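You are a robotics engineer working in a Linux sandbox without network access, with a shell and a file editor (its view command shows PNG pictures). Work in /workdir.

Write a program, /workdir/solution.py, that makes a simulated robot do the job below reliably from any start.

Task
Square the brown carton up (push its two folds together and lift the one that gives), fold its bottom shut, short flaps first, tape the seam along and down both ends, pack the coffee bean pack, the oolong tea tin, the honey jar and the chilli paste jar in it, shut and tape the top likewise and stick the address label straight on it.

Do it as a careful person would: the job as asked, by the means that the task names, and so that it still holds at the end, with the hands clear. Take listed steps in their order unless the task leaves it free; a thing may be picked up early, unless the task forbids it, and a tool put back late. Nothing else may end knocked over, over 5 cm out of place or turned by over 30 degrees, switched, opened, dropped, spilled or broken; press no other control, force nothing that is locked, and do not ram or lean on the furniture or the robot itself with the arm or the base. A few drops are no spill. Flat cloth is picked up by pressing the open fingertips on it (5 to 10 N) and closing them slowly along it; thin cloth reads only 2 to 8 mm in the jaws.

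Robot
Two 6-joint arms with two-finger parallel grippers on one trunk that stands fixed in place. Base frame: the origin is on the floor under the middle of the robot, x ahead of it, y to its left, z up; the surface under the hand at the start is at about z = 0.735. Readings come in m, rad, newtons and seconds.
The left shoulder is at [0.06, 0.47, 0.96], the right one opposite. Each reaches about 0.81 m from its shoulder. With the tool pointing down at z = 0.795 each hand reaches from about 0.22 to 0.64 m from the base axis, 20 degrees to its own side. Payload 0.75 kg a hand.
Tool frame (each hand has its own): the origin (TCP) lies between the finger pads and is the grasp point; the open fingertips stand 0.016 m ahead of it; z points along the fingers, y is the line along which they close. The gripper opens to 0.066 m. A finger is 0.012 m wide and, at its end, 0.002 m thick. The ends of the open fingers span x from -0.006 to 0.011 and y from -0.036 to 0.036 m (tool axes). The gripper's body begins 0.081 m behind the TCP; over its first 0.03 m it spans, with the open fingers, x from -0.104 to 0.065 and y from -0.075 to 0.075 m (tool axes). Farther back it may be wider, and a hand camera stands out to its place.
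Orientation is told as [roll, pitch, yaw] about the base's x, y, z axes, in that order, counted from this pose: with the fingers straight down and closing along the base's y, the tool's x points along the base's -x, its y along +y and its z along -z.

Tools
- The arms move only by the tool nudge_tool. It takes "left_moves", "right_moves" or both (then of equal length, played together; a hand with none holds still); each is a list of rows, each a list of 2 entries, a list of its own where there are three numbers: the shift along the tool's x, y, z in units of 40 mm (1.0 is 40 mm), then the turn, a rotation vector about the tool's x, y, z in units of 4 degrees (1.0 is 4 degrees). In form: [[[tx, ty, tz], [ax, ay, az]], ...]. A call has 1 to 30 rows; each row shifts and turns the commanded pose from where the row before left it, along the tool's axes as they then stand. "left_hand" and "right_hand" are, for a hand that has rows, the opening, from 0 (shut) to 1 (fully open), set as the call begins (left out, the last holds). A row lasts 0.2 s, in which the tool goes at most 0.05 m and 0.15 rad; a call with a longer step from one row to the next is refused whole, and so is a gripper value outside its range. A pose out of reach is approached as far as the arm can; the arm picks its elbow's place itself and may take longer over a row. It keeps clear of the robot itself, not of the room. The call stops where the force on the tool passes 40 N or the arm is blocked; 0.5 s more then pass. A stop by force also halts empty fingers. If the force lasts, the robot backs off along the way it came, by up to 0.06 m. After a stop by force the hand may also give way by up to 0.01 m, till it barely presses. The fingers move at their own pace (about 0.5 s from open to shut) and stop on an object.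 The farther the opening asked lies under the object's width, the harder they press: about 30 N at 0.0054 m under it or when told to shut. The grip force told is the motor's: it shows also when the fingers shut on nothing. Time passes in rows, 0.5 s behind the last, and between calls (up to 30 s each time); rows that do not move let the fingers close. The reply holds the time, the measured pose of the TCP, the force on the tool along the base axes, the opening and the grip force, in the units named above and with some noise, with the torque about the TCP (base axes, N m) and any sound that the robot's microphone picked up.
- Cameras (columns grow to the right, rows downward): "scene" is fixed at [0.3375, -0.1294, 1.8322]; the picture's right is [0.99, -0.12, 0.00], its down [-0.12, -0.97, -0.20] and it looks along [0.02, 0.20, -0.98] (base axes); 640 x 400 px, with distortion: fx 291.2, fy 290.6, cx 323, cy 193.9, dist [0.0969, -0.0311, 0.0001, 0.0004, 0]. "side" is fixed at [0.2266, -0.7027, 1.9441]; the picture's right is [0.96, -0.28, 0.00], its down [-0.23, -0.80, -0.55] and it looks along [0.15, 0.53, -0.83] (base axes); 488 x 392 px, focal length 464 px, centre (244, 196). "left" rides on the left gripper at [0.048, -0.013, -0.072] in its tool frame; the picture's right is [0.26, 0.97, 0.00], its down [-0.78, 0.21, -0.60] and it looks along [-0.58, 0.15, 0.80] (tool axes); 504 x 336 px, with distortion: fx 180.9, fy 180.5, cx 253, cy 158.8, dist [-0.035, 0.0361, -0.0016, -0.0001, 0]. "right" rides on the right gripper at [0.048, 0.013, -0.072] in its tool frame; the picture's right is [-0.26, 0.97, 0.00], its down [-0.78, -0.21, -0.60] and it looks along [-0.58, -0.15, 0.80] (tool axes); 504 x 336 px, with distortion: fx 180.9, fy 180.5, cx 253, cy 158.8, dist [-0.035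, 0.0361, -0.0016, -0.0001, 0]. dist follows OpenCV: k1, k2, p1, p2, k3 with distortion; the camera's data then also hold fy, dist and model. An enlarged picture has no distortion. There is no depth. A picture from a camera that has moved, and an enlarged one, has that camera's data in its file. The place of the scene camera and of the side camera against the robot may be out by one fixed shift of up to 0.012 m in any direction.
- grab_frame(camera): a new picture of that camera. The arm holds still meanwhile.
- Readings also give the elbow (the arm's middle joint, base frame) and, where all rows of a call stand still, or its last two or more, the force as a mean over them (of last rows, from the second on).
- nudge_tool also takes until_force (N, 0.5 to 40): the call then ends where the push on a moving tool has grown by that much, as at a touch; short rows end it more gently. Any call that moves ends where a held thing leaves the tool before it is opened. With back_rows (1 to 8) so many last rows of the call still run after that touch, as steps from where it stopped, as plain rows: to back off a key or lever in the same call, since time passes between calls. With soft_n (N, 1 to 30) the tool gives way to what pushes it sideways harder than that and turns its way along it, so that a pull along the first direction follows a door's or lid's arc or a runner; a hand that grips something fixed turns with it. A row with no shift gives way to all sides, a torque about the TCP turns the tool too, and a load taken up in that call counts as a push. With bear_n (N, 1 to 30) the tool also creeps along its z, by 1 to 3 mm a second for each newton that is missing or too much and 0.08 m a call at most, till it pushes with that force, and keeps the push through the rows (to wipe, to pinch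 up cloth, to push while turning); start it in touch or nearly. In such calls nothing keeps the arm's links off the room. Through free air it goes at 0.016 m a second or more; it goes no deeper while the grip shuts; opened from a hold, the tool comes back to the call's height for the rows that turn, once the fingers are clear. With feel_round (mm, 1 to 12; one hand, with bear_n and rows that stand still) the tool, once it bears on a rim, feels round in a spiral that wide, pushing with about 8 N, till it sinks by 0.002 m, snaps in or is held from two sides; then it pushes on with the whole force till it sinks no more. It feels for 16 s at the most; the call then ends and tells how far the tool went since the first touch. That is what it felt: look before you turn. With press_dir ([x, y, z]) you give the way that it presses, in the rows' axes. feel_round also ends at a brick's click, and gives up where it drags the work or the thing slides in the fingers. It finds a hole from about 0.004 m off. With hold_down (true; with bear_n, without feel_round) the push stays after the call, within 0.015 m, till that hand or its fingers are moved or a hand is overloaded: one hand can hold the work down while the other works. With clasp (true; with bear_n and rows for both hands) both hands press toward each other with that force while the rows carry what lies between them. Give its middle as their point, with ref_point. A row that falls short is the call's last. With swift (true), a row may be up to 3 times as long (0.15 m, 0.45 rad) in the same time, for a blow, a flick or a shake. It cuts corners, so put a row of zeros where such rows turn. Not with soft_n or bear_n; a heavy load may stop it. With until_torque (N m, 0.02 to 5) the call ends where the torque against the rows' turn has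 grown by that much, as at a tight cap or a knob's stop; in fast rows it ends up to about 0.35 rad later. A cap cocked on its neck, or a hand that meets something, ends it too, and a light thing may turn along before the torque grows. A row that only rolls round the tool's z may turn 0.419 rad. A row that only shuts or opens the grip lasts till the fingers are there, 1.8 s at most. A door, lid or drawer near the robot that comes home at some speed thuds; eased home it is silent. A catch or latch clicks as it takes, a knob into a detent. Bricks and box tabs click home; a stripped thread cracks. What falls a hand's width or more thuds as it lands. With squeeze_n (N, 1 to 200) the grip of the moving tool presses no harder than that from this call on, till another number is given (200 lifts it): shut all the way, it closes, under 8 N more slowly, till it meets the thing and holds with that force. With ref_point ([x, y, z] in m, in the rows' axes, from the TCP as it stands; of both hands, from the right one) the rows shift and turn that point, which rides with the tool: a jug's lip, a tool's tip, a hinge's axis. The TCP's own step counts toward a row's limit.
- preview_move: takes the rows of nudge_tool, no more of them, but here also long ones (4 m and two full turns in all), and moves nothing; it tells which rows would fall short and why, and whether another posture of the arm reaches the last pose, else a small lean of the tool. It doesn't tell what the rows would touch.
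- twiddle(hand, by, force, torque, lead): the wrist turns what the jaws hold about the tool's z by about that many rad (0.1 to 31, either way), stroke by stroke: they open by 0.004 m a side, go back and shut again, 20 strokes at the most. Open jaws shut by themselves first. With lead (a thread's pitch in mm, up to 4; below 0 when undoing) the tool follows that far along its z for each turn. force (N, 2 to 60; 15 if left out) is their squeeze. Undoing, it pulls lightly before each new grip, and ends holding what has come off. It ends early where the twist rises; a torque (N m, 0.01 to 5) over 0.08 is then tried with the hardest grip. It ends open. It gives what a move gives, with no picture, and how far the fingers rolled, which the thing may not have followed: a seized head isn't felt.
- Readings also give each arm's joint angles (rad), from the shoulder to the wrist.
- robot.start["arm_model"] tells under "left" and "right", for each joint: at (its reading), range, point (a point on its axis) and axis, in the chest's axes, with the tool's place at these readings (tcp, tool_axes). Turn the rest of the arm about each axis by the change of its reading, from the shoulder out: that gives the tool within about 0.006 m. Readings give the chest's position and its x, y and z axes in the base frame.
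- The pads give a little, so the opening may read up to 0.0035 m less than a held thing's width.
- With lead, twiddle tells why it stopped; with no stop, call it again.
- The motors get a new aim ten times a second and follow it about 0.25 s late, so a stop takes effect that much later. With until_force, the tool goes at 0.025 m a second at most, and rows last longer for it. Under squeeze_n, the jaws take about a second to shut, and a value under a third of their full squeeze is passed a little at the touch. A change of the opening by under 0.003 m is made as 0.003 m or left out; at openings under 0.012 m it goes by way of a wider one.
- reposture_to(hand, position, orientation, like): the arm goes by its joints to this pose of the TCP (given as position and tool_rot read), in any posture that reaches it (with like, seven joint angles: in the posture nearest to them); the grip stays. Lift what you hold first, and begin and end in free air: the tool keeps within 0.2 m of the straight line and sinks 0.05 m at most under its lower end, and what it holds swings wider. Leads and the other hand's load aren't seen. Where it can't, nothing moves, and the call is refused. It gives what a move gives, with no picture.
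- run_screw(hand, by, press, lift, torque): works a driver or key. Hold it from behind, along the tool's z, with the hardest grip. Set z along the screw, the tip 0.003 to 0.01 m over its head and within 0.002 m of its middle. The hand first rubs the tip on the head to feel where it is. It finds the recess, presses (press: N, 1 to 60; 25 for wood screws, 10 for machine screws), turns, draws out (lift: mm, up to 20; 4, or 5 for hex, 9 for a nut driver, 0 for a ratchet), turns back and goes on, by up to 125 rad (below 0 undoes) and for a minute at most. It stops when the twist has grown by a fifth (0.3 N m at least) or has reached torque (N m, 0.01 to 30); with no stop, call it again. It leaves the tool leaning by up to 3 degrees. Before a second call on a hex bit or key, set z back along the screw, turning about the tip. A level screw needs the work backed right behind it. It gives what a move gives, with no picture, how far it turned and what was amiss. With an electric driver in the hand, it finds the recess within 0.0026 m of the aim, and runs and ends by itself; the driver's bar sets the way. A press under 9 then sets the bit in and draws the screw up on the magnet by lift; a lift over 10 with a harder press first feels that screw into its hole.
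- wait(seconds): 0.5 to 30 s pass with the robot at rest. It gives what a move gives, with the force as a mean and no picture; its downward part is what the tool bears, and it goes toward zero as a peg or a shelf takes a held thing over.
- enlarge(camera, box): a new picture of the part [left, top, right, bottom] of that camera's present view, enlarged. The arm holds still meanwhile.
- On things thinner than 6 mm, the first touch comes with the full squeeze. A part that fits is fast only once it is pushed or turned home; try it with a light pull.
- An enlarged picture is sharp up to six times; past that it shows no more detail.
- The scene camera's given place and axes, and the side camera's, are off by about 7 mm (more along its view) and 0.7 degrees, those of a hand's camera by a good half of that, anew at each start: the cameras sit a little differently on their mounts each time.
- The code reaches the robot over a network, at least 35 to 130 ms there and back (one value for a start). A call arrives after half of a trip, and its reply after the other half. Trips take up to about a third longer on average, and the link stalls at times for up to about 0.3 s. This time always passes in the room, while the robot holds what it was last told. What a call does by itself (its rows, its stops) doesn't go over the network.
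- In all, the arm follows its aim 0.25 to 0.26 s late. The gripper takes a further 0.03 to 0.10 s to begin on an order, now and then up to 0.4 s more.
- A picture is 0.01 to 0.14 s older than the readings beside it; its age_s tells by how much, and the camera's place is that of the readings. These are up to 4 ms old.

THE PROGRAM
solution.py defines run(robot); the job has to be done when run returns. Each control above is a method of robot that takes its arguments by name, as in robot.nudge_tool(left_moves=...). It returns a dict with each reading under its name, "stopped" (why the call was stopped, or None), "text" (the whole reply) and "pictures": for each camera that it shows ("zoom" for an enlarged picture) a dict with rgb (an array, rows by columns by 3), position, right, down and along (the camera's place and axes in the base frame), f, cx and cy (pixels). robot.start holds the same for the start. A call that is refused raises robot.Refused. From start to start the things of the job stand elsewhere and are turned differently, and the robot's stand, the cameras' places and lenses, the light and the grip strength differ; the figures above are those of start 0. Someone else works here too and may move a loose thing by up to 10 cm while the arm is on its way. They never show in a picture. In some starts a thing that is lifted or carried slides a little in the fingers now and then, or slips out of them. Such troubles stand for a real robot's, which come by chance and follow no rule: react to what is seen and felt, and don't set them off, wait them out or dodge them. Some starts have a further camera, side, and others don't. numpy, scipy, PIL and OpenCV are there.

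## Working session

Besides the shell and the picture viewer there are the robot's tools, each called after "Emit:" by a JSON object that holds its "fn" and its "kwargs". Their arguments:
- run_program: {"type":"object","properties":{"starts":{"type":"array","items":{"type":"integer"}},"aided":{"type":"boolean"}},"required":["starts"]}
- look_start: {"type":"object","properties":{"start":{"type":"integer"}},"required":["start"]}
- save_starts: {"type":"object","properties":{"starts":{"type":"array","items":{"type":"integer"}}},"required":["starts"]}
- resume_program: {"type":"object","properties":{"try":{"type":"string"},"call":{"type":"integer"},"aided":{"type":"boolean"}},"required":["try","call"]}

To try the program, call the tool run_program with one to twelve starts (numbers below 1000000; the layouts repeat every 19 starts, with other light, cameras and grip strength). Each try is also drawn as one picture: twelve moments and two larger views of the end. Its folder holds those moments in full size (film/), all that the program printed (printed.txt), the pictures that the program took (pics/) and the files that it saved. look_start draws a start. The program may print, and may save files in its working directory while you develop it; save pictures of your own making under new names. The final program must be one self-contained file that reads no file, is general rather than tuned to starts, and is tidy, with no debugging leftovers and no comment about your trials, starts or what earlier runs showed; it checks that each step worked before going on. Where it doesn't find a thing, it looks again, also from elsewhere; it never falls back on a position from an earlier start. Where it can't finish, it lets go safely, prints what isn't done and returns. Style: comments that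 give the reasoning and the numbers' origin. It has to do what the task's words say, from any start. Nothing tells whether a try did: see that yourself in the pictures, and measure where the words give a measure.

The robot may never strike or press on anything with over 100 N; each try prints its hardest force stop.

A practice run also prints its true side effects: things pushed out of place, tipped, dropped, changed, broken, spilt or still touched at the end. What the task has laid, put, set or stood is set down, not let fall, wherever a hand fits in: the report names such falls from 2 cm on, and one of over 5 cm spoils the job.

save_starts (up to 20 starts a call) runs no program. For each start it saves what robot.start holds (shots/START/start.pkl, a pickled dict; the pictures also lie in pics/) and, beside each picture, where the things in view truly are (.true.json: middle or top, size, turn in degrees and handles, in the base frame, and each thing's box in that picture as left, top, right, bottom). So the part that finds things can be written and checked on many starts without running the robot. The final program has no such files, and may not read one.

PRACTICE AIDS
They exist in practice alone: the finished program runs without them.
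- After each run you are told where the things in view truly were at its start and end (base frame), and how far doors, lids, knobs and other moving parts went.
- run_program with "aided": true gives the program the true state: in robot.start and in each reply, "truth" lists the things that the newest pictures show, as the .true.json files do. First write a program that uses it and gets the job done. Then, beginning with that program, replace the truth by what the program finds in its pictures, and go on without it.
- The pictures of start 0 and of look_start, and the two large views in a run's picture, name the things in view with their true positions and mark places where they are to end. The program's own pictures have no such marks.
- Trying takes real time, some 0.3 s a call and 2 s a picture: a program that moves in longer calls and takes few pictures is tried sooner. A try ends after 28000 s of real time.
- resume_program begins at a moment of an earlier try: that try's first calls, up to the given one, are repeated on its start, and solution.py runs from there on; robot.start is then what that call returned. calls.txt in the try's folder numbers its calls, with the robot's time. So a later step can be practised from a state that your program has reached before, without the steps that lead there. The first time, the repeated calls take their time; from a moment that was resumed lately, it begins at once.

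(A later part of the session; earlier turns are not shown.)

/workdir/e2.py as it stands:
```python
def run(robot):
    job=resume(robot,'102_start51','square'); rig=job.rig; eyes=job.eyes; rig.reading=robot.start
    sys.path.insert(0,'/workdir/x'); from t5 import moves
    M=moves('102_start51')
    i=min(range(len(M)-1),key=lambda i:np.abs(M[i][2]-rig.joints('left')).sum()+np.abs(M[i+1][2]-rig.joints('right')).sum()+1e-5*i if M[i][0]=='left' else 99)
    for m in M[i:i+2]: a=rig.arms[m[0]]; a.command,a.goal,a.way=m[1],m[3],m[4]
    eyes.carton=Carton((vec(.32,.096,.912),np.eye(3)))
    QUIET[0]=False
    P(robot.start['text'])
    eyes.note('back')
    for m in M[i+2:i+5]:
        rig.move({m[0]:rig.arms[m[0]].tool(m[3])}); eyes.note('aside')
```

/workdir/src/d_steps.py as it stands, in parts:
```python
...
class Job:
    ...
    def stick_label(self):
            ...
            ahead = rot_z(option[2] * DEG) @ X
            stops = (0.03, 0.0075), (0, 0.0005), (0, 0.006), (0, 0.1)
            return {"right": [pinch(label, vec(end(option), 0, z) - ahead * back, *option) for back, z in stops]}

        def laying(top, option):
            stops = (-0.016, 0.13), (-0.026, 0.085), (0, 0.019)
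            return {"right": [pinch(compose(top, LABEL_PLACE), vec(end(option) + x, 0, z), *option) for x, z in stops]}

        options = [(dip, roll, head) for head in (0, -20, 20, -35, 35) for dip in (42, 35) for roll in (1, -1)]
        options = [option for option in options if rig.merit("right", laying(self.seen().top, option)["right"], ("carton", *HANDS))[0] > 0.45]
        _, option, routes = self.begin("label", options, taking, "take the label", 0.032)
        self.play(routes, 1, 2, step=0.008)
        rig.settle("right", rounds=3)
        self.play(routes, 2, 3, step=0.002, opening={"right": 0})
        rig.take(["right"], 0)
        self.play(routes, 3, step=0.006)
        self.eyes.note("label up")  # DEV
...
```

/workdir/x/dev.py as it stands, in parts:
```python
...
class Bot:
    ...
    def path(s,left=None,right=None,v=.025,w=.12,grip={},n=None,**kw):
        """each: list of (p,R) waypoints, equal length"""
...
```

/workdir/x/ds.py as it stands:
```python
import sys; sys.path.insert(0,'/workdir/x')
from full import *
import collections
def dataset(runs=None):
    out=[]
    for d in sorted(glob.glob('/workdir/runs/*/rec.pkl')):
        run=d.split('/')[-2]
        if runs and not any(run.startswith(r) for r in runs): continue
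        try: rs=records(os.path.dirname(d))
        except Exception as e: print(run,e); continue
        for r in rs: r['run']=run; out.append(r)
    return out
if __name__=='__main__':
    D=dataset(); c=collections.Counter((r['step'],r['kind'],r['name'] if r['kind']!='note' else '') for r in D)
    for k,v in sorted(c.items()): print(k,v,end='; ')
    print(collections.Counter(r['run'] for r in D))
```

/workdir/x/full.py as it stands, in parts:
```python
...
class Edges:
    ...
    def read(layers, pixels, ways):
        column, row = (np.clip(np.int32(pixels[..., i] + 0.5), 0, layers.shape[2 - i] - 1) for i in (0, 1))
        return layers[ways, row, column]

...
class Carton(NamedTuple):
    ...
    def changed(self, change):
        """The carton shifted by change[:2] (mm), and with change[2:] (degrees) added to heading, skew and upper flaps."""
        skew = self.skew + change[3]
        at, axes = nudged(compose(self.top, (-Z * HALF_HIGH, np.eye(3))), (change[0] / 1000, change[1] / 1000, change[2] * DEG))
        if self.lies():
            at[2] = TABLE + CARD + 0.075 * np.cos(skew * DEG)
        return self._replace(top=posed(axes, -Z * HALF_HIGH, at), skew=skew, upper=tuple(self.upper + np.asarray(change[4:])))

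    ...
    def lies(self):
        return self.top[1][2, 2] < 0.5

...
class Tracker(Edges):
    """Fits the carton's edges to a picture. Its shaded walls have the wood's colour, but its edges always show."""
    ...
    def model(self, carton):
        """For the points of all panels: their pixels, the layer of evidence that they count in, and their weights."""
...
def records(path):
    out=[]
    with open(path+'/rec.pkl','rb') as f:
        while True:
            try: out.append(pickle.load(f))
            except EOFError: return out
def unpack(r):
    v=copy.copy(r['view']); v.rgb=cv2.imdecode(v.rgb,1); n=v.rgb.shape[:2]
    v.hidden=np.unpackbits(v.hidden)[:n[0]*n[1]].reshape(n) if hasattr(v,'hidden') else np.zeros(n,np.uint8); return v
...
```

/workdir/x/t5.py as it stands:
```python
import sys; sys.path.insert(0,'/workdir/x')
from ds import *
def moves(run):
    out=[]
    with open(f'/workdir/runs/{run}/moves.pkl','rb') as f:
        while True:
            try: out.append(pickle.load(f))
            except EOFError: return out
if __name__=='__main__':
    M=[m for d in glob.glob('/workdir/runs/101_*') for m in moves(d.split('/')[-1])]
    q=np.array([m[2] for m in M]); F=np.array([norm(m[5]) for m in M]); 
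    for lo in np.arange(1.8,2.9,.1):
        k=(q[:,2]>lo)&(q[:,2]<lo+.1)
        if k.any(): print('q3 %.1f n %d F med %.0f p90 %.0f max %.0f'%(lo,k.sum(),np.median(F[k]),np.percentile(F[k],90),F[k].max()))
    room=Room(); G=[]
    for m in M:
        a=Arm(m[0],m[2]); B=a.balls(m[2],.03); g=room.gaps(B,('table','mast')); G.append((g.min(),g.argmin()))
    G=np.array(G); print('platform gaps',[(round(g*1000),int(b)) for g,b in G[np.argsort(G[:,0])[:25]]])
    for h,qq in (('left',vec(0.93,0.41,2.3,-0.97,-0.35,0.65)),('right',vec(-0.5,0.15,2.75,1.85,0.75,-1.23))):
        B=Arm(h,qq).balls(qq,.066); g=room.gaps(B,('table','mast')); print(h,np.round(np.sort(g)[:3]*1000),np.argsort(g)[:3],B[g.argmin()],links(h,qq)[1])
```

```bash
cd /workdir && tail -30 /tmp/log.txt | grep LABEL; rm -f /tmp/log.txt; python3 - <<'EOF'
import sys; sys.path.insert(0,'/workdir/x'); from sub import sub
sub('src/d_steps.py','for head in (0, -20, 20, -35, 35) for dip in (42, 35)','for head in (0, 20, -20, 35, -35) for dip in (42, 35)')
EOF
cat e1.py e2.py; for s in 40 41 43 45 46 47 49 51 56; do echo == $s; grep -h "far flap\|forked\|right off\|near shut\|far shut\|MISHAP" runs/105_start$s/log.txt | sed 's/array//g; s/  */ /g; s/\[ /[/g; s/low \[[ 0-9-]*\]//' | cut -c1-170; done
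```

```text
   LABEL -1756 [31. 10.  0.] 8.9
   LABEL 4659 [-3. -3.  0.] 1.4
   LABEL -1761 [31. 12.  0.] 8.8
   LABEL 3411 [ 7. -3.  0.] -8.4
   LABEL -1772 [31. 11.  0.] 8.8
   LABEL 3616 [ 5. -1.  0.] -9.0
   LABEL -1758 [30. 10.  0.] 9.3
   LABEL 3578 [ 5. -4.  0.] 0.0
   LABEL -1761 [31.  6.  0.] 9.8
   LABEL -1768 [31.  7.  0.] 9.7
   LABEL 2798 [11. -3.  0.] -11.3
   LABEL -1778 [30. 11.  0.] 9.0
   LABEL 4043 [-0. -5.  0.] -0.8
   LABEL 3949 [ 1. -4.  0.] -1.0
def run(robot):
    job=new_job(robot); go(job,None,os.environ.get('LAST'))
def run(robot):
    job=resume(robot,'102_start51','square'); rig=job.rig; eyes=job.eyes; rig.reading=robot.start
    sys.path.insert(0,'/workdir/x'); from t5 import moves
    M=moves('102_start51')
    i=min(range(len(M)-1),key=lambda i:np.abs(M[i][2]-rig.joints('left')).sum()+np.abs(M[i+1][2]-rig.joints('right')).sum()+1e-5*i if M[i][0]=='left' else 99)
    for m in M[i:i+2]: a=rig.arms[m[0]]; a.command,a.goal,a.way=m[1],m[3],m[4]
    eyes.carton=Carton((vec(.32,.096,.912),np.eye(3)))
    QUIET[0]=False
    P(robot.start['text'])
    eyes.note('back')
    for m in M[i+2:i+5]:
        rig.move({m[0]:rig.arms[m[0]].tool(m[3])}); eyes.note('aside')
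== 40
 CHOICE take the far flap 1.0 (45, (-1, -1))
 > #173 forked: [0.406 -0.005 0.912] yaw -1.5 tilt 0 skew 3 up [1 4 87 90]  [7 4 12] [7 0 25] [0.0029, 0.0]
 > #176 right off: [0.406 -0.007 0.913] yaw -2.0 tilt 1 skew 3 up [38 2 87 92]  [1 1 4] [0 0 0] [0.0029, 0.0]
 > #184 near shut: [0.413 -0.005 0.914] yaw 0.1 tilt 1 skew 2 up [39 90 90 90]  [5 6 5] [1 6 23] [0.0029, 0.0]
 CHOICE fold the far flap 1.0 (-110, -1)
 > #192 far shut: [0.414 -0.005 0.912] yaw 0.3 tilt 0 skew 3 up [90 90 90 90]  [4 -2 12] [3 5 22] [0.0, 0.0]
 CHOICE take the far flap 1.0 (45, (1, 1))
 > #560 forked: [0.402 0.019 0.838] yaw 0.5 tilt 0 skew 1 up [0 -3 81 80]  [6 2 5] [9 3 29] [0.0026, 0.0]
 > #563 right off: [0.401 0.016 0.838] yaw 0.0 tilt 0 skew -1 up [39 0 89 84]  [3 1 -1] [0 2 0] [0.0032, 0.0]
 > #571 near shut: [0.401 0.016 0.838] yaw 0.2 tilt 0 skew -1 up [39 90 90 90]  [3 1 -1] [-1 7 22] [0.0029, 0.0]
 CHOICE fold the far flap 1.0 (-110, -1)
 > #581 far shut: [0.401 0.017 0.838] yaw 0.2 tilt 0 skew -1 up [90 90 90 90]  [3 -1 12] [0 7 22] [0.0, 0.0]
 !! MISHAP tape2a the tape does not run off the gun
 !! MISHAP tape2a the tape gun does not sit in the hand as it should
 !! MISHAP tape2a the tape gun does not sit in the hand as it should
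 !! MISHAP tape2a the tape gun does not sit in the hand as it should
 !! MISHAP tape2a the tape gun does not sit in the hand as it should
== 41
 CHOICE take the far flap 1.0 (39, (1, 1))
 > #263 forked: [0.403 -0.009 0.912] yaw -2.2 tilt 0 skew 3 up [1 1 82 83]  [9 4 10] [4 3 25] [0.003, 0.0]
 > #266 right off: [0.398 -0.01 0.913] yaw -2.5 tilt 1 skew 2 up [36 1 84 88]  [1 1 3] [1 1 -1] [0.0031, 0.0]
 > #273 near shut: [0.403 -0.009 0.913] yaw -1.0 tilt 1 skew 2 up [38 90 90 90]  [4 6 3] [-1 8 23] [0.0029, 0.0]
 CHOICE fold the far flap 1.0 (-110, -1)
 > #283 far shut: [0.405 -0.01 0.912] yaw -0.3 tilt 0 skew 3 up [90 90 90 90]  [5 0 12] [0 8 22] [0.0, 0.0]
 CHOICE take the far flap 1.0 (45, (1, 1))
 > #668 forked: [0.412 0.023 0.838] yaw 0.7 tilt 0 skew 1 up [-1 3 81 80]  [3 2 4] [10 2 30] [0.0025, 0.0]
 > #671 right off: [0.411 0.022 0.838] yaw 0.0 tilt 0 skew -1 up [39 0 89 84]  [0 2 -1] [2 0 -1] [0.0034, 0.0]
 > #679 near shut: [0.412 0.023 0.838] yaw 0.3 tilt 0 skew -1 up [40 90 90 90]  [0 2 0] [-1 9 22] [0.0031, 0.0]
 CHOICE fold the far flap 1.0 (-110, -1)
 > #689 far shut: [0.413 0.024 0.838] yaw 0.0 tilt 0 skew -1 up [90 90 90 90]  [3 -2 12] [0 9 22] [0.0, 0.0]
== 43
 CHOICE take the far flap 1.0 (45, (1, 1))
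 > #247 forked: [0.397 0.025 0.912] yaw -1.3 tilt 0 skew 2 up [0 4 86 79]  [4 1 7] [9 4 30] [0.0023, 0.0]
 > #250 right off: [0.394 0.019 0.915] yaw -1.9 tilt 2 skew -0 up [34 1 86 84]  [-1 -3 6] [2 1 2] [0.003, 0.0]
 > #257 near shut: [0.404 0.022 0.916] yaw 1.2 tilt 3 skew 0 up [35 90 90 90]  [4 3 8] [-1 9 24] [0.0026, 0.0]
 CHOICE fold the far flap 1.0 (-110, -1)
 > #266 far shut: [0.405 0.021 0.912] yaw 1.6 tilt 0 skew 2 up [90 90 90 90]  [1 -3 11] [0 9 22] [0.0, 0.0]
 CHOICE take the far flap 1.0 (45, (1, 1))
 > #618 forked: [0.404 0.02 0.838] yaw 0.8 tilt 0 skew 0 up [-1 0 82 80]  [4 -2 4] [7 3 29] [0.0026, 0.0]
 > #621 right off: [0.403 0.015 0.838] yaw 1.2 tilt 0 skew -1 up [38 -6 88 84]  [-1 -4 -1] [0 0 1] [0.003, 0.0]
 > #629 near shut: [0.403 0.017 0.838] yaw 1.0 tilt 0 skew -1 up [39 90 90 90]  [0 -4 -1] [-2 10 22] [0.0026, 0.0]
 CHOICE fold the far flap 1.0 (-110, -1)
 > #641 far shut: [0.404 0.017 0.838] yaw 1.1 tilt 0 skew -1 up [90 90 90 90]  [0 -2 11] [-2 10 22] [0.0, 0.0]
== 45
 CHOICE take the far flap 1.0 (45, (1, 1))
 > #157 forked: [0.4 0.028 0.912] yaw -0.3 tilt 0 skew 3 up [1 1 81 81]  [6 5 8] [5 4 30] [0.0028, 0.0]
 > #160 right off: [0.396 0.018 0.915] yaw 2.4 tilt 2 skew 0 up [27 0 83 84]  [-2 0 8] [0 1 0] [0.0078, 0.0]
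 > #167 near shut: [0.402 0.02 0.915] yaw 3.6 tilt 2 skew 0 up [35 90 90 90]  [-1 4 6] [-1 8 23] [0.003, 0.0]
 CHOICE fold the far flap 1.0 (-110, -1)
 > #177 far shut: [0.404 0.02 0.912] yaw 4.6 tilt 0 skew 0 up [90 90 90 90]  [1 -1 11] [1 8 22] [0.0, 0.0]
 !! MISHAP carry2 the right arm does not get into the posture it needs
 !! MISHAP carry2 the right arm does not get into the posture it needs
 !! MISHAP carry2 the right arm does not get into the posture it needs
== 46
 CHOICE take the far flap 1.0 (45, (1, 1))
 > #159 forked: [0.402 0.046 0.912] yaw -0.3 tilt 0 skew 3 up [0 0 82 80]  [4 2 8] [8 3 31] [0.0025, 0.0]
 > #162 right off: [0.405 0.035 0.918] yaw 2.8 tilt 4 skew 0 up [26 1 83 84]  [0 -2 13] [1 0 1] [0.0057, 0.0]
 !! MISHAP long1 the far flap jams on the short ones
 !! MISHAP long1 the left arm has met something
 !! MISHAP long1 the left arm has met something
 !! MISHAP long1 the left arm has met something
 !! MISHAP long1 the left arm has met something
== 47
 CHOICE take the far flap 1.0 (39, (1, 1))
 > #153 forked: [0.403 -0.011 0.912] yaw -1.1 tilt 0 skew 2 up [0 4 84 79]  [6 2 9] [6 3 31] [0.0028, 0.0]
 > #156 right off: [0.399 -0.021 0.916] yaw -0.4 tilt 3 skew 0 up [33 1 85 85]  [-2 -4 8] [0 0 0] [0.0032, 0.0]
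 > #163 near shut: [0.41 -0.017 0.916] yaw 2.6 tilt 2 skew 0 up [36 90 90 90]  [4 3 8] [0 7 23] [0.0024, 0.0]
 CHOICE fold the far flap 1.0 (-110, -1)
 > #173 far shut: [0.411 -0.018 0.912] yaw 3.0 tilt 0 skew 1 up [90 90 90 90]  [2 -1 12] [2 7 22] [0.0, 0.0]
 !! MISHAP carry2 the right arm does not get into the posture it needs
 CHOICE take the far flap 1.0 (45, (1, 1))
 > #561 forked: [0.409 0.016 0.838] yaw 0.4 tilt 0 skew 1 up [-1 -13 83 96]  [1 -2 4] [0 -1 2] [0.0024, 0.0]
 > #564 right off: [0.409 0.016 0.838] yaw 0.5 tilt 0 skew 1 up [38 -13 90 86]  [-2 -2 -1] [1 -1 -1] [0.0038, 0.0]
 > #572 near shut: [0.411 0.019 0.838] yaw 0.7 tilt 0 skew 1 up [39 90 90 90]  [0 2 -1] [-1 7 21] [0.0035, 0.0]
 CHOICE fold the far flap 1.0 (-110, -1)
 > #582 far shut: [0.412 0.019 0.838] yaw 0.7 tilt 0 skew 1 up [90 90 90 90]  [2 -2 12] [0 7 21] [0.0, 0.0]
== 49
 CHOICE take the far flap 1.0 (39, (1, 1))
 > #146 forked: [0.409 0.004 0.912] yaw 1.1 tilt 0 skew 3 up [0 0 74 80]  [6 3 8] [7 1 28] [0.0022, 0.0]
 > #149 right off: [0.405 -0. 0.915] yaw 1.5 tilt 2 skew 0 up [34 0 85 86]  [-2 0 5] [1 0 2] [0.0031, 0.0]
 > #157 near shut: [0.407 0.001 0.914] yaw 2.6 tilt 2 skew 0 up [37 90 90 90]  [-2 3 5] [2 8 21] [0.0025, 0.0]
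 CHOICE fold the far flap 1.0 (-110, -1)
 > #167 far shut: [0.407 0.001 0.912] yaw 3.6 tilt 0 skew 1 up [90 90 90 90]  [-1 2 11] [1 8 20] [0.0, 0.0]
 CHOICE take the far flap 1.0 (45, (1, 1))
 > #554 forked: [0.398 0.014 0.838] yaw 0.3 tilt 0 skew 0 up [-2 -11 77 94]  [4 0 6] [0 -1 2] [0.0025, 0.0]
 > #557 right off: [0.398 0.013 0.839] yaw 0.1 tilt 0 skew 1 up [36 -10 86 86]  [1 -2 0] [2 0 -1] [0.0028, 0.0]
 > #567 near shut: [0.4 0.015 0.838] yaw 0.3 tilt 0 skew 1 up [37 90 90 90]  [3 -1 0] [3 6 20] [0.0025, 0.0]
 CHOICE fold the far flap 1.0 (-110, -1)
 > #577 far shut: [0.4 0.015 0.838] yaw 0.2 tilt 0 skew 1 up [90 90 90 90]  [5 -2 11] [4 6 20] [0.0, 0.0]
== 51
 CHOICE take the far flap 1.0 (45, (1, 1))
 > #165 forked: [0.399 0.106 0.912] yaw -1.0 tilt 0 skew 3 up [0 3 86 82]  [5 3 3] [4 3 25] [0.0027, 0.0]
 > #168 right off: [0.396 0.106 0.914] yaw -1.9 tilt 1 skew 1 up [38 1 89 87]  [2 2 1] [0 1 1] [0.0034, 0.0]
 > #174 near shut: [0.398 0.106 0.915] yaw -0.9 tilt 2 skew 1 up [39 90 90 90]  [2 3 3] [0 5 22] [0.0031, 0.0]
 CHOICE fold the far flap 1.0 (-110, -1)
 > #183 far shut: [0.401 0.105 0.912] yaw -0.6 tilt 0 skew 1 up [90 90 90 90]  [2 -1 11] [3 5 21] [0.0, 0.0]
 CHOICE take the far flap 1.0 (45, (1, 1))
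 > #544 forked: [0.397 0.105 0.838] yaw 2.3 tilt 0 skew -0 up [-1 0 79 80]  [5 3 4] [9 4 29] [0.0024, 0.0]
 > #547 right off: [0.397 0.105 0.838] yaw 2.3 tilt 0 skew -1 up [36 0 87 84]  [2 3 0] [1 0 -1] [0.0029, 0.0]
 > #556 near shut: [0.397 0.105 0.838] yaw 2.1 tilt 0 skew -1 up [38 90 90 90]  [2 3 0] [-2 8 20] [0.0024, 0.0]
 CHOICE fold the far flap 1.0 (-110, -1)
 > #565 far shut: [0.398 0.105 0.838] yaw 2.0 tilt 0 skew -1 up [90 90 90 90]  [1 -2 11] [-1 8 20] [0.0, 0.0]
== 56
 CHOICE take the far flap 1.0 (45, (1, 1))
 > #164 forked: [0.401 0.058 0.912] yaw -1.2 tilt 0 skew 2 up [1 2 82 85]  [7 4 7] [5 1 16] [0.0029, 0.0]
 > #167 right off: [0.399 0.057 0.913] yaw -1.6 tilt 0 skew 2 up [36 2 84 88]  [4 3 1] [-1 2 -1] [0.003, 0.0]
 > #177 near shut: [0.399 0.056 0.914] yaw -1.5 tilt 1 skew 1 up [38 90 90 90]  [2 2 3] [0 6 21] [0.0027, 0.0]
 CHOICE fold the far flap 1.0 (-110, -1)
 > #187 far shut: [0.4 0.055 0.912] yaw -1.2 tilt 0 skew 1 up [90 90 90 90]  [4 1 11] [1 6 19] [0.0, 0.0]
 CHOICE take the far flap 1.0 (45, (1, 1))
 > #523 forked: [0.398 0.088 0.838] yaw 2.9 tilt 0 skew -0 up [-1 -2 80 80]  [3 3 3] [7 3 27] [0.0025, 0.0]
 > #526 right off: [0.398 0.089 0.838] yaw 2.3 tilt 0 skew -2 up [38 0 88 84]  [1 5 -1] [0 1 0] [0.0029, 0.0]
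 > #533 near shut: [0.398 0.09 0.838] yaw 2.3 tilt 0 skew -1 up [39 90 90 90]  [1 5 -1] [-3 7 20] [0.0027, 0.0]
 CHOICE fold the far flap 1.0 (-110, -1)
 > #542 far shut: [0.399 0.09 0.838] yaw 2.0 tilt 0 skew -1 up [90 90 90 90]  [3 -3 11] [-1 7 20] [0.0, 0.0]
 !! MISHAP label the label is not to be found
```

```bash
cd /workdir && for d in runs/100_* runs/101_* runs/102_* runs/103_* runs/104_*; do [ -f $d/log.txt ] && grep -q forked $d/log.txt && { echo == $d; grep -h "take the far flap\|forked\|right off\|MISHAP long" $d/log.txt | sed 's/array//g; s/  */ /g; s/\[ /[/g; s/low \[[ 0-9-]*\]//' | cut -c1-150; }; done; for v in 100 101 102; do echo "--- $v"; grep -n "def fold_long" -A24 x/src_$v/d_steps.py | grep "right = \|left = \|product\|pressing\|settle"; done
```

```text
== runs/100_start0
 CHOICE take the far flap 1.0 (-1, -1)
 > #163 forked: [0.404 0.009 0.912] yaw 1.0 tilt 0 skew 3 up [-1 -1 77 106]  [-2 -5 1] [-6 3 -9] [0.0026, 0.0]
 > #166 right off: [0.407 0.009 0.913] yaw 2.5 tilt 1 skew 3 up [39 -1 89 96]  [-3 -2 4] [1 -1 1] [0.0034, 0.0]
== runs/100_start1
 CHOICE take the far flap 1.0 (-1, -1)
 > #160 forked: [0.392 0.01 0.912] yaw 2.0 tilt 0 skew 2 up [0 0 78 103]  [-2 -4 1] [-4 0 -6] [0.0027, 0.0]
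 > #163 right off: [0.395 0.009 0.912] yaw 2.6 tilt 0 skew 3 up [39 -2 88 88]  [-3 -4 2] [0 0 1] [0.0032, 0.0]
== runs/100_start16
 CHOICE take the far flap 1.0 (-1, -1)
 > #170 forked: [0.401 0.012 0.912] yaw 1.6 tilt 0 skew 2 up [0 1 79 105]  [-1 -3 2] [-7 3 -8] [0.0027, 0.0]
 > #173 right off: [0.404 0.013 0.912] yaw 3.1 tilt 0 skew 3 up [40 -1 88 97]  [-2 -1 3] [0 2 -1] [0.003, 0.0]
== runs/100_start2
 CHOICE take the far flap 0.92 (-1, -1)
 > #209 forked: [0.4 -0.023 0.912] yaw -0.2 tilt 0 skew 3 up [0 -1 68 107]  [-1 -3 5] [-11 8 -11] [0.0026, 0.0]
 > #212 right off: [0.41 -0.022 0.912] yaw 2.0 tilt 0 skew 3 up [35 -1 82 104]  [2 1 5] [1 1 1] [0.0033, 0.0]
== runs/100_start3
 CHOICE take the far flap 0.8 (1, 1)
 > #175 forked: [0.398 -0.018 0.912] yaw 0.4 tilt 0 skew 2 up [-1 0 74 92]  [-1 -1 0] [-2 1 0] [0.0025, 0.0]
 > #178 right off: [0.398 -0.018 0.913] yaw 0.4 tilt 0 skew 3 up [34 0 85 92]  [0 -2 1] [-1 -1 -6] [0.0036, 0.0]
 CHOICE take the far flap 1.0 (1, 1)
 > #520 forked: [0.375 0.002 0.838] yaw 4.7 tilt 0 skew -1 up [-1 -3 76 90]  [0 -1 2] [1 1 1] [0.0025, 0.0]
 > #523 right off: [0.374 0.001 0.838] yaw 5.2 tilt 0 skew 1 up [34 -3 84 86]  [-1 -3 2] [-1 1 -2] [0.0036, 0.0]
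== runs/100_start6
 CHOICE take the far flap 1.0 (1, 1)
 > #212 forked: [0.403 0.102 0.912] yaw -0.4 tilt 0 skew 2 up [0 1 71 90]  [0 -1 1] [1 0 -1] [0.0025, 0.0]
 > #215 right off: [0.402 0.102 0.913] yaw -0.6 tilt 0 skew 3 up [36 0 83 91]  [-1 -2 2] [-5 4 -5] [0.0029, 0.0]
== runs/100_start7
 CHOICE take the far flap 1.0 (1, 1)
 > #161 forked: [0.404 0.019 0.912] yaw 0.3 tilt 0 skew 3 up [-1 0 72 91]  [0 -2 1] [-2 2 0] [0.0022, 0.0]
 > #164 right off: [0.404 0.019 0.913] yaw 0.8 tilt 0 skew 3 up [36 0 84 91]  [-1 -2 1] [-1 1 -2] [0.0033, 0.0]
== runs/100_start9
 CHOICE take the far flap 0.65 (1, 1)
 > #169 forked: [0.402 -0.014 0.912] yaw 1.4 tilt 0 skew 3 up [-1 -1 73 91]  [-2 0 0] [-1 0 0] [0.0026, 0.0]
 > #172 right off: [0.4 -0.016 0.913] yaw 1.8 tilt 0 skew 3 up [34 -1 85 88]  [-3 -1 2] [0 0 -4] [0.0035, 0.0]
== runs/101_start0
 CHOICE take the far flap 1.0 (-1, -1)
 > #165 forked: [0.392 0.018 0.912] yaw 0.0 tilt 0 skew 3 up [-1 -1 73 99]  [-1 -2 4] [-1 0 -1] [0.0022, 0.0]
 > #168 right off: [0.4 0.017 0.913] yaw 0.9 tilt 0 skew 3 up [36 -1 85 97]  [3 -2 5] [0 -2 -6] [0.0032, 0.0]
 CHOICE take the far flap 1.0 (1, 1)
 > #542 forked: [0.399 0.015 0.838] yaw -4.3 tilt 0 skew -1 up [-1 -3 74 91]  [1 -1 2] [1 3 1] [0.0024, 0.0]
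 > #545 right off: [0.399 0.013 0.838] yaw -3.3 tilt 0 skew 1 up [36 -3 83 88]  [-1 -4 2] [2 0 -1] [0.003, 0.0]
== runs/101_start1
 CHOICE take the far flap 1.0 (-1, -1)
 > #157 forked: [0.402 0.019 0.912] yaw 2.2 tilt 0 skew 3 up [0 0 77 97]  [1 -2 2] [-1 0 -1] [0.0026, 0.0]
 > #160 right off: [0.402 0.018 0.912] yaw 1.9 tilt 0 skew 3 up [39 -1 88 95]  [-2 -2 2] [-1 -2 -5] [0.0031, 0.0]
 CHOICE take the far flap 1.0 (1, 1)
 > #542 forked: [0.4 0.016 0.838] yaw -5.2 tilt 0 skew -2 up [-2 -4 81 90]  [-1 -1 -1] [0 1 0] [0.0024, 0.0]
 > #545 right off: [0.399 0.016 0.838] yaw -4.6 tilt 0 skew -1 up [35 -4 87 84]  [-2 0 0] [1 0 -2] [0.0029, 0.0]
== runs/101_start16
 CHOICE take the far flap 1.0 (-1, -1)
 > #141 forked: [0.407 0.015 0.912] yaw 0.8 tilt 0 skew 3 up [0 -1 74 108]  [0 -5 5] [-9 7 -11] [0.0022, 0.0]
 > #144 right off: [0.413 0.017 0.913] yaw 3.9 tilt 0 skew 3 up [35 -2 85 104]  [0 1 5] [2 0 1] [0.003, 0.0]
 CHOICE take the far flap 1.0 (1, 1)
 > #505 forked: [0.399 0.014 0.838] yaw -3.1 tilt 0 skew 1 up [-1 -2 69 90]  [1 0 5] [1 1 0] [0.0022, 0.0]
 > #508 right off: [0.401 0.013 0.839] yaw -2.0 tilt 0 skew 2 up [36 -2 82 91]  [-1 -3 5] [0 2 -1] [0.003, 0.0]
== runs/101_start3
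 CHOICE take the far flap 0.83 (1, 1)
 > #159 forked: [0.4 -0.013 0.912] yaw 0.1 tilt 0 skew 3 up [0 1 72 91]  [1 -1 2] [-3 2 1] [0.0027, 0.0]
 > #162 right off: [0.4 -0.013 0.912] yaw 0.4 tilt 0 skew 3 up [34 0 83 91]  [-1 0 3] [-2 1 -3] [0.0036, 0.0]
 CHOICE take the far flap 1.0 (1, 1)
 > #544 forked: [0.4 -0.017 0.838] yaw -3.5 tilt 0 skew 0 up [-1 -4 75 90]  [0 -1 1] [-1 2 1] [0.0025, 0.0]
 > #547 right off: [0.399 -0.017 0.838] yaw -2.9 tilt 0 skew 1 up [36 -4 85 87]  [-2 0 1] [-2 0 -1] [0.0032, 0.0]
== runs/101_start7
 CHOICE take the far flap 1.0 (1, 1)
 > #131 forked: [0.398 0.023 0.912] yaw 0.1 tilt 0 skew 3 up [0 0 73 90]  [0 0 1] [1 2 1] [0.0022, 0.0]
 > #134 right off: [0.397 0.022 0.912] yaw 0.3 tilt 0 skew 3 up [35 0 85 90]  [0 -1 2] [0 0 0] [0.0033, 0.0]
== runs/101_start9
 CHOICE take the far flap 0.77 (-1, -1)
 > #138 forked: [0.393 -0.013 0.912] yaw 2.0 tilt 0 skew 3 up [-1 -1 91 110]  [-7 -7 -4] [-9 6 -12] [0.0026, 0.0]
 !! MISHAP long1 a hand has met something
 CHOICE take the far flap 0.83 (-1, -1)
 > #166 forked: [0.404 0.093 0.911] yaw 15.4 tilt 2 skew 3 up [-1 2 87 102]  [2 -2 2] [-6 2 -8] [0.0029, 0.0]
 > #169 right off: [0.408 0.093 0.911] yaw 16.6 tilt 2 skew 3 up [35 -1 88 98]  [2 -1 4] [2 1 1] [0.0035, 0.0]
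== runs/102_start40
 CHOICE take the far flap 1.0 (-1, -1)
 > #271 forked: [0.373 0.006 0.912] yaw -17.9 tilt 0 skew -2 up [3 0 85 86]  [0 -3 12] [7 0 14] [0.0081, 0.0]
 > #274 right off: [0.395 -0.008 0.912] yaw -5.1 tilt 0 skew 1 up [38 0 87 87]  [-1 -1 3] [1 2 0] [0.0035, 0.0]
== runs/102_start42
 CHOICE take the far flap 0.85 (1, 1)
 > #264 forked: [0.379 -0.005 0.912] yaw -14.1 tilt 0 skew -1 up [1 -1 82 81]  [1 -2 9] [5 1 12] [0.007, 0.0]
 > #267 right off: [0.393 -0.017 0.916] yaw -4.2 tilt 2 skew 1 up [34 -2 84 86]  [0 -3 8] [0 0 1] [0.0031, 0.0]
 CHOICE take the far flap 1.0 (1, 1)
 > #662 forked: [0.399 -0.017 0.838] yaw -4.0 tilt 0 skew 0 up [-1 -9 80 81]  [3 0 6] [7 0 13] [0.0027, 0.0]
 > #665 right off: [0.4 -0.016 0.839] yaw -5.1 tilt 1 skew -1 up [35 -8 87 84]  [2 1 1] [1 1 2] [0.0031, 0.0]
== runs/102_start44
 CHOICE take the far flap 1.0 (1, 1)
 > #271 forked: [0.384 0.107 0.912] yaw -13.0 tilt 0 skew -1 up [4 0 83 81]  [1 -4 7] [6 -1 14] [0.0059, 0.0]
 > #274 right off: [0.396 0.097 0.914] yaw -4.0 tilt 2 skew 1 up [35 -1 84 86]  [-1 -4 5] [-1 0 0] [0.0031, 0.0]
 CHOICE take the far flap 0.81 (-1, -1)
 > #622 forked: [0.4 0.101 0.838] yaw -3.9 tilt 0 skew 1 up [-1 -10 86 86]  [3 -1 6] [7 1 14] [0.0026, 0.0]
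 > #625 right off: [0.4 0.101 0.838] yaw -3.7 tilt 0 skew 1 up [38 -10 93 86]  [-2 -2 1] [0 1 1] [0.0046, 0.0]
== runs/102_start46
 CHOICE take the far flap 1.0 (1, 1)
 > #259 forked: [0.382 0.054 0.912] yaw -12.9 tilt 0 skew -2 up [4 0 82 81]  [-1 -3 9] [7 -1 13] [0.0065, 0.0]
 > #262 right off: [0.4 0.042 0.918] yaw -2.1 tilt 4 skew 2 up [32 0 82 87]  [-1 -4 13] [0 1 0] [0.0032, 0.0]
 !! MISHAP long1 a thing has slipped out of the fingers
 !! MISHAP long1 there is no room or reach to bend the long flaps
 !! MISHAP long1 there is no room or reach to bend the long flaps
== runs/102_start47
 CHOICE take the far flap 0.67 (1, 1)
 !! MISHAP long1 the fingers do not hold what they should
 CHOICE take the far flap 0.87 (1, 1)
 > #261 forked: [0.355 -0.001 0.912] yaw -22.8 tilt 0 skew -2 up [2 -1 79 83]  [0 -4 11] [6 0 13] [0.0073, 0.0]
 > #264 right off: [0.38 -0.032 0.92 ] yaw -5.2 tilt 6 skew 2 up [27 -1 81 87]  [0 -11 18] [1 2 1] [0.0046, 0.0]
 !! MISHAP long1 there is no room or reach to bend the long flaps
== runs/102_start48
 CHOICE take the far flap 1.0 (1, 1)
 !! MISHAP long1 the fingers do not hold what they should
 CHOICE take the far flap 0.36 (1, 1)
 > #268 forked: [0.362 0.056 0.912] yaw -21.8 tilt 0 skew 3 up [0 -2 76 90]  [-1 -5 7] [3 2 7] [0.0036, 0.0]
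 > #271 right off: [0.365 0.056 0.913] yaw -20.5 tilt 0 skew 3 up [37 -1 84 93]  [-2 -3 1] [0 1 1] [0.0032, 0.0]
 CHOICE take the far flap 0.37 (1, 1)
 > #646 forked: [0.4 0.091 0.838] yaw -7.1 tilt 0 skew -1 up [-1 -14 82 82]  [3 0 5] [5 1 16] [0.0025, 0.0]
 > #649 right off: [0.4 0.091 0.839] yaw -7.4 tilt 1 skew -1 up [38 -10 88 84]  [0 -2 1] [0 3 2] [0.0029, 0.0]
== runs/102_start53
 CHOICE take the far flap 1.0 (1, 1)
 > #235 forked: [0.378 0.06 0.912] yaw -12.9 tilt 0 skew -2 up [2 0 82 83]  [0 -2 8] [5 0 12] [0.0068, 0.0]
 > #238 right off: [0.393 0.052 0.912] yaw -3.3 tilt 0 skew 1 up [36 -2 84 87]  [-1 0 2] [0 1 0] [0.0032, 0.0]
 CHOICE take the far flap 0.66 (-1, -1)
 > #599 forked: [0.399 0.058 0.838] yaw -7.1 tilt 0 skew -1 up [-1 -13 85 87]  [3 -2 8] [7 1 14] [0.0028, 0.0]
 > #602 right off: [0.4 0.058 0.838] yaw -7.7 tilt 0 skew -1 up [39 -12 91 85]  [-2 -5 1] [1 2 1] [0.0036, 0.0]
== runs/102_start56
 CHOICE take the far flap 1.0 (1, 1)
 > #275 forked: [0.384 0.062 0.912] yaw -11.1 tilt 0 skew -2 up [3 0 82 80]  [1 -3 8] [5 -2 12] [0.0057, 0.0]
 > #278 right off: [0.406 0.047 0.918] yaw 2.9 tilt 4 skew 0 up [30 0 84 85]  [1 -2 12] [0 0 0] [0.0039, 0.0]
--- 100
349-            right = [tip_at(top, aimed(90, 45, rolls[1]), on_flap(-Y, a, 0.05, 0.006) - X * 0.03) for a in (-10, 36, 66, 93)]
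350-            left = [shifted(fork(-10, rolls[0]), Y * 0.03)] + [fork(a, rolls[0]) for a in (30, 60, 87)]
356-        rig.settle(*HANDS, rounds=2)
--- 101
422-            right = [tip_at(top, aimed(90, 45, rolls[1]), on_flap(-Y, a, 0.05, 0.006) - X * 0.03) for a in (-10, 36, 66, 93)]
423-            left = [shifted(fork(-10, rolls[0]), Y * 0.03)] + [fork(a, rolls[0]) for a in (30, 60, 87)]
429-        rig.settle(*HANDS, rounds=2)
--- 102
460-            right = [tip_at(top, aimed(75, 45, rolls[1]), on_flap(-Y, a, 0.05, 0.006) + X * x)
462-            left = [compose(top, pose) for pose in [shifted(fork(-10, rolls[0]), Y * 0.03)] + [fork(a, rolls[0]) for a in (30, 60, 87)]]
465-                routes[hand][3] = rig.pressing(hand, routes[hand][3], top[1] @ vec(0, -2 * side, -3))
```

```bash
cd /workdir && C=230 ./S 105 up2 22 45 47; grep -n "would meet" runs/105_start45/log.txt | head -3 | cut -c1-400; cat x/mv.py; ls runs/105_start45 | head -30
```

```text
== 45
STEP up2
 > #382 pinched: [0.424 0.027 0.814] yaw 0.2 tilt 90 skew 0 up [-1 1 -1 0] low [90 90 90 90] [-1 -1 0] [1 -1 1] [0.0025, 0.0023]
 > #384 air: [0.337 0.025 0.753] yaw -0.3 tilt 180 skew -0 up [0 0 90 90] low [1 -1 0 0] [-1 -1 0] [0 0 -3] [0.0025, 0.0025]
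 CARTON #392 [0.26, 0.11, 0.26] [0.339 0.026 0.838] yaw 0.9 tilt 0 skew 1 up [-2 0 -1 36] low [90 90 90 90] err [0 1 1 1 0 -2 -1 36]
STEP carry2
 CHOICE carry the carton 0.63 (-20, (1, 1))
#395 t=672.9 r [0.321 -0.026 0.916] e[3 -15 9] r[4. 2.2 -1. ] F[-1.8 -5.8 -0.5] w0.0354 0.1 q[1.22 0.87 0.77 -0.58 1.94 1. ]
 !! ['carry', 'begin', 'travel'] ['right hand out of reach, approached as far as the arm can: row 7 (row 7: the arm would meet the other arm; short by 0.018 m and 0.07 rad)']
#396 t=673.7 r [0.321 -0.026 0.916] e[3 -15 9] r[3.9 2.2 -0.9] F[-3. -7. -1.4] w0.0354 0.1 q[1.22 0.87 0.77 -0.58 1.94 1. ]
 !! ['begin', 'travel', 'swing'] ['right hand out of reach, approached as far as the arm can: row 1 (row 1: the arm would meet the other arm; short by 0.009 m and 0.035 rad)']
#397 t=674.4 r [0.321 -0.026 0.916] e[3 -15 9] r[3.9 2.2 -0.9] F[-1.9 -5.9 -0.2] w0.0354 0.1 q[1.22 0.87 0.77 -0.58 1.94 1. ]
 !! ['begin', 'travel', 'swing'] ['right hand out of reach, approached as far as the arm can: row 1 (row 1: the arm would meet the other arm; short by 0.009 m and 0.035 rad)']
#398 t=675.2 r [0.321 -0.026 0.916] e[3 -15 9] r[3.9 2.2 -0.9] F[-1.7 -4.9 0. ] w0.0354 0.1 q[1.22 0.88 0.77 -0.58 1.94 1. ]
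 !! ['begin', 'travel', 'swing'] ['right hand out of reach, approached as far as the arm can: row 1 (row 1: the arm would meet the other arm; short by 0.008 m and 0.035 rad)']
 !! MISHAP carry2 the right arm does not get into the posture it needs
 > #399 mishap: [0.34 0.024 0.838] yaw 0.2 tilt 0 skew 0 up [-2 1 0 0] low [90 90 90 90] [-1 0 0] [0 0 0] [0.0354, 0.0354]
 CARTON #405 WIDE [0.22] [0.34 0.026 0.838] yaw 0.7 tilt 0 skew 0 up [-2 55 -1 37] low [90 90 90 90] no truth
 CHOICE carry the carton 0.54 (-20, (1, 1))
#408 t=701.7 r [0.321 -0.025 0.915] e[-4 -21 7] r[1.8 -0.2 -1.9] F[-1.5 -5.7 0.1] w0.0354 0.1 q[1.24 0.87 0.81 -0.61 1.96 1.05]
 !! ['carry', 'begin', 'travel'] ['right hand out of reach, approached as far as the arm can: row 21 (row 21: the arm would meet the other arm; short by 0.022 m and 0.035 rad)']
#409 t=702.5 r [0.321 -0.025 0.915] e[-4 -21 7] r[1.9 -0.2 -1.9] F[-1.7 -5.7 -0.7] w0.0354 0.0 q[1.24 0.87 0.81 -0.61 1.96 1.05]
 !! ['begin', 'travel', 'swing'] ['right hand out of reach, approached as far as the arm can: row 1 (row 1: the arm would meet the other arm; short by 0.01 m and 0.017 rad)']
== 47
STEP up2
 > #370 pinched: [0.425 -0.016 0.814] yaw 0.1 tilt 90 skew 0 up [-1 1 1 0] low [90 90 90 90] [1 1 0] [1 1 -1] [0.0024, 0.0024]
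 > #372 air: [0.361 -0.016 0.752] yaw -0.0 tilt 179 skew -0 up [0 0 90 90] low [1 -1 -1 1] [0 0 -1] [0 -2 -2] [0.0024, 0.0024]
 CARTON #380 [0.23, 0.06, 0.23] [0.359 -0.016 0.838] yaw 0.1 tilt 0 skew -1 up [-3 1 28 27] low [90 90 90 90] err [-2 1 0 -1 -2 -1 28 27]
STEP carry2
#383 t=682.0 r [0.349 -0.08 0.927] e[5 -80 46] r[17.4 6.6 -1.8] F[-2.6 -4.1 -0.5] w0.0353 0.1 q[0.87 0.31 1.44 -0.1 1.45 0.87]
 !! ['carry', 'begin', 'travel'] ['right hand out of reach, approached as far as the arm can: row 2 (row 2: the arm would meet the other arm; short by 0.009 m and 0.035 rad)']
#384 t=682.9 r [0.349 -0.08 0.927] e[5 -80 46] r[17.2 6.6 -1.7] F[-2.5 -3.7 -2.1] w0.0353 0.1 q[0.87 0.31 1.44 -0.11 1.45 0.87]
 !! ['begin', 'travel', 'swing'] ['right hand out of reach, approached as far as the arm can: row 1 (row 1: the arm would meet the other arm; short by 0.017 m and 0.07 rad)']
#385 t=683.6 r [0.349 -0.08 0.927] e[5 -79 46] r[17.2 6.6 -1.7] F[-2.1 -4.5 -0.5] w0.0353 0.1 q[0.87 0.32 1.44 -0.11 1.45 0.87]
 !! ['begin', 'travel', 'swing'] ['right hand out of reach, approached as far as the arm can: row 1 (row 1: the arm would meet the other arm; short by 0.017 m and 0.07 rad)']
#386 t=684.4 r [0.349 -0.08 0.927] e[5 -79 47] r[17.3 6.5 -1.6] F[-1.9 -3.9 -0.8] w0.0353 0.0 q[0.87 0.31 1.44 -0.11 1.45 0.87]
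 !! ['begin', 'travel', 'swing'] ['right hand out of reach, approached as far as the arm can: row 1 (row 1: the arm would meet the other arm; short by 0.017 m and 0.07 rad)']
 !! MISHAP carry2 the right arm does not get into the posture it needs
 > #387 mishap: [0.361 -0.016 0.838] yaw -0.1 tilt 0 skew 0 up [-1 1 0 0] low [90 90 90 90] [-1 -1 -1] [0 0 0] [0.0353, 0.0353]
 CARTON #392 WIDE [0.17] [0.359 -0.016 0.838] yaw 0.5 tilt 0 skew -1 up [-3 51 27 60] low [90 90 90 90] no truth
 CARTON #395 WIDE [0.28] [0.359 -0.012 0.838] yaw -0.6 tilt 0 skew -1 up [-2 0 1 -7] low [90 90 90 90] !! err [-1 4 -1 -1 -1 -1 1 -7]
 CARTON #411 [0.28, 0.28] [0.398 -0.013 0.838] yaw 0.8 tilt 0 skew 1 up [-2 0 -30 -32] low [90 90 90 90] err [-2 1 0 1 -1 -1 1 -1]
STEP splay
 CARTON #420 [0.28, 0.29] [0.399 -0.016 0.838] yaw 2.0 tilt 0 skew 1 up [-38 -28 -31 -32] low [90 90 90 90] !! err [-1 2 0 0 -12 -1 0 -2]
STEP coffee
 CARTON #422 [0.29] [0.399 -0.016 0.838] yaw 2.2 tilt 0 skew 1 up [-38 -28 -29 -32] low [90 90 90 90] !! err [-1 1 0 0 -12 -1 2 -1]
167:   !! ['carry', 'begin', 'travel'] ['right hand out of reach, approached as far as the arm can: row 7 (row 7: the arm would meet the other arm; short by 0.018 m and 0.07 rad)']
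169:   !! ['begin', 'travel', 'swing'] ['right hand out of reach, approached as far as the arm can: row 1 (row 1: the arm would meet the other arm; short by 0.009 m and 0.035 rad)']
171:   !! ['begin', 'travel', 'swing'] ['right hand out of reach, approached as far as the arm can: row 1 (row 1: the arm would meet the other arm; short by 0.009 m and 0.035 rad)']
"mv.py RUN first last : the moves of these calls (counted among the logged nudges)"
import sys; sys.path.insert(0,'/workdir/x')
from t5 import *
run=sys.argv[1]; a,b=map(int,sys.argv[2:4])
calls=[l.split() for l in open(f'/workdir/runs/{run}/calls.txt')]
M=moves(run)
if len(M[0])>8:
    for m in M:
        if a<=m[8]<=b:
            p,R=forward(m[0],m[3]); e=forward(m[0],m[2])[0]-p
            print(m[8],m[0][0],np.round(p,3),'z',np.round(R[:,2],2),'e',np.round(e*1000).astype(int),'F',np.round(m[5]).astype(int),'w',m[9])
else:
    # old logs: locate by pose
    r=min(records(f'/workdir/runs/{run}'),key=lambda r:abs(r['n']-a)); 
    i=min(range(len(M)),key=lambda i:norm(forward(M[i][0],M[i][2])[0]-r['tools'][M[i][0]][0])+0 if M[i][0]=='left' else 9)
    off={h:r['tools'][h][0]-forward(h,r['q'][h])[0] for h in HANDS}
    ck=pickle.load(open(f'/workdir/runs/{run}/ck_ready.pkl','rb'))[0].rig.arms
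    i=min(range(len(M)),key=lambda i:np.abs(M[i][2]+ck['left'].offset-r['q']['left']).sum()+np.abs(M[min(i+1,len(M)-1)][2]+ck['right'].offset-r['q']['right']).sum() if M[i][0]=='left' else 99)
    for m in M[i:i+b]:
        p,R=ck[m[0]].tool(m[3]); e=ck[m[0]].tool(m[2])[0]-p
        print(m[0][0],np.round(place((p,R),POINT),3),'z',np.round(R[:,2],2),'y',np.round(R[:,1],2),'e',np.round(e*1000).astype(int),'F',np.round(m[5]).astype(int))
calls.txt
ck_carry1.pkl
ck_gun1.pkl
ck_lay.pkl
ck_long1.pkl
ck_ready.pkl
ck_short1.pkl
ck_square.pkl
ck_tape1a.pkl
ck_tape1b.pkl
ck_turn1.pkl
ck_up1.pkl
ck_up2.pkl
film
film.png
log.txt
moves.pkl
pics
printed.txt
rec.pkl
solution.py
```

```bash
cd /workdir && cat > x/h6.py <<'EOF'
import sys; sys.path.insert(0,'/workdir/x')
from ds import *
W=(.3,.6,1.0,1.5); bad={w:0 for w in W}; N=0
for run in sys.argv[1:]:
  for r in records('/workdir/runs/'+run):
    if r['kind']=='look' and r['name']=='carton' and r['true'] and not r['guess'].lies() and r['guess'].upper[0]!=90 and not r['true'].lies():
        g=r['true']._replace(upper=tuple(np.clip(r['guess'].upper,-36,(54,54,90,90))),taped=False)
        t=Tracker(unpack(r),r['wood']); changes=np.arange(-36,37,4); fits=[]
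        for change in changes:
            tried=g.changed(np.r_[0,0,0,0,[change]*4]); pixels,ways,weights=t.model(tried)
            beyond=np.abs(np.clip(tried.upper,-36,(54,54,90,90))-tried.upper)
            fits.append((t.read(t.fine,pixels,ways)*weights)[4:8].sum(1)-10*beyond)
        fits=np.array(fits); tr=np.array(r['true'].upper); out=[]; N+=1
        for w in W:
            e=np.array(g.upper)+changes[np.argmax(fits-w*np.abs(changes)[:,None],0)]-tr
            if tr[0]>15: e[2:]=0
            out.append(np.round(e).astype(int)); bad[w]+=int((np.abs(e)>15).sum())
        if np.abs(out).max()>15: print(run[9:],r['n'],r['step'],'true',np.round(tr).astype(int),'guess',np.round(g.upper).astype(int),*out)
print(N,bad)
EOF
cd /tmp && python3 /workdir/x/h6.py $(cd /workdir/runs; ls -d 105_start*) | sed 's/  */ /g; s/\[ /[/g' | cut -c1-150
```

```text
41 632 short2 true [-1 0 25 4] guess [4 -3 46 46] [1 -3 1 10] [1 -3 21 10] [1 -3 21 10] [1 -3 21 42]
41 638 short2 true [-1 0 25 4] guess [4 -3 46 46] [1 -3 1 6] [1 -3 1 6] [1 -3 1 6] [1 -3 1 30]
45 116 up1 true [0 0 -1 -1] guess [0 0 -1 -1] [-16 -24 -4 0] [0 -24 -4 0] [0 -24 -4 0] [0 -4 -4 0]
47 380 up2 true [-1 1 0 0] guess [0 0 0 0] [1 -1 0 20] [1 -1 0 0] [1 -1 0 0] [1 -1 0 0]
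47 395 carry2 true [-1 1 0 0] guess [-3 1 28 27] [-2 -1 0 -1] [-2 -1 0 -1] [-2 -1 0 7] [-2 -1 0 27]
47 515 unsplay true [-1 -12 -31 -31] guess [0 0 -29 -32] [1 44 -2 -1] [1 44 -2 -1] [1 44 2 -1] [1 -4 2 -1]
47 528 short2 true [-1 -12 47 46] guess [-1 31 46 46] [0 50 -1 0] [0 50 -1 0] [0 50 -1 0] [0 50 -1 0]
47 539 long2 true [-1 -12 47 45] guess [-1 51 47 47] [1 63 0 1] [1 63 0 1] [1 63 0 1] [1 63 0 1]
49 105 up1 true [0 1 0 0] guess [0 0 0 0] [0 23 32 8] [0 23 0 8] [0 3 0 4] [0 3 0 4]
49 509 unsplay true [-8 -3 -31 -31] guess [0 0 -29 -32] [0 35 -2 -1] [0 35 -2 -1] [0 -5 -2 -1] [0 -1 -2 -1]
49 521 short2 true [-8 -3 47 44] guess [-8 36 46 46] [-1 55 -1 2] [-1 55 -1 2] [-1 55 -1 2] [-1 47 -1 2]
49 533 long2 true [-8 -3 46 44] guess [-9 52 47 43] [-1 39 1 0] [-1 55 1 0] [-1 55 1 0] [-1 55 1 0]
51 124 up1 true [1 1 -1 -1] guess [0 0 -1 -1] [-1 -37 -4 4] [-1 -9 -4 4] [-1 -9 -4 4] [-1 -9 -4 4]
56 382 up2 true [-1 1 0 -1] guess [0 0 0 0] [1 35 -4 5] [1 35 -4 5] [1 -5 0 5] [1 -5 0 5]
56 499 unsplay true [-11 -3 -32 -31] guess [0 0 -29 -32] [-1 35 -2 -1] [-1 35 -2 -1] [-1 35 -2 -1] [-1 35 -2 -1]
56 511 short2 true [-11 -3 47 43] guess [-12 -5 46 46] [-1 34 3 3] [-1 34 3 3] [-1 34 3 3] [-1 -2 3 3]
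129 {0.3: 15, 0.6: 12, 1.0: 9, 1.5: 9}
```

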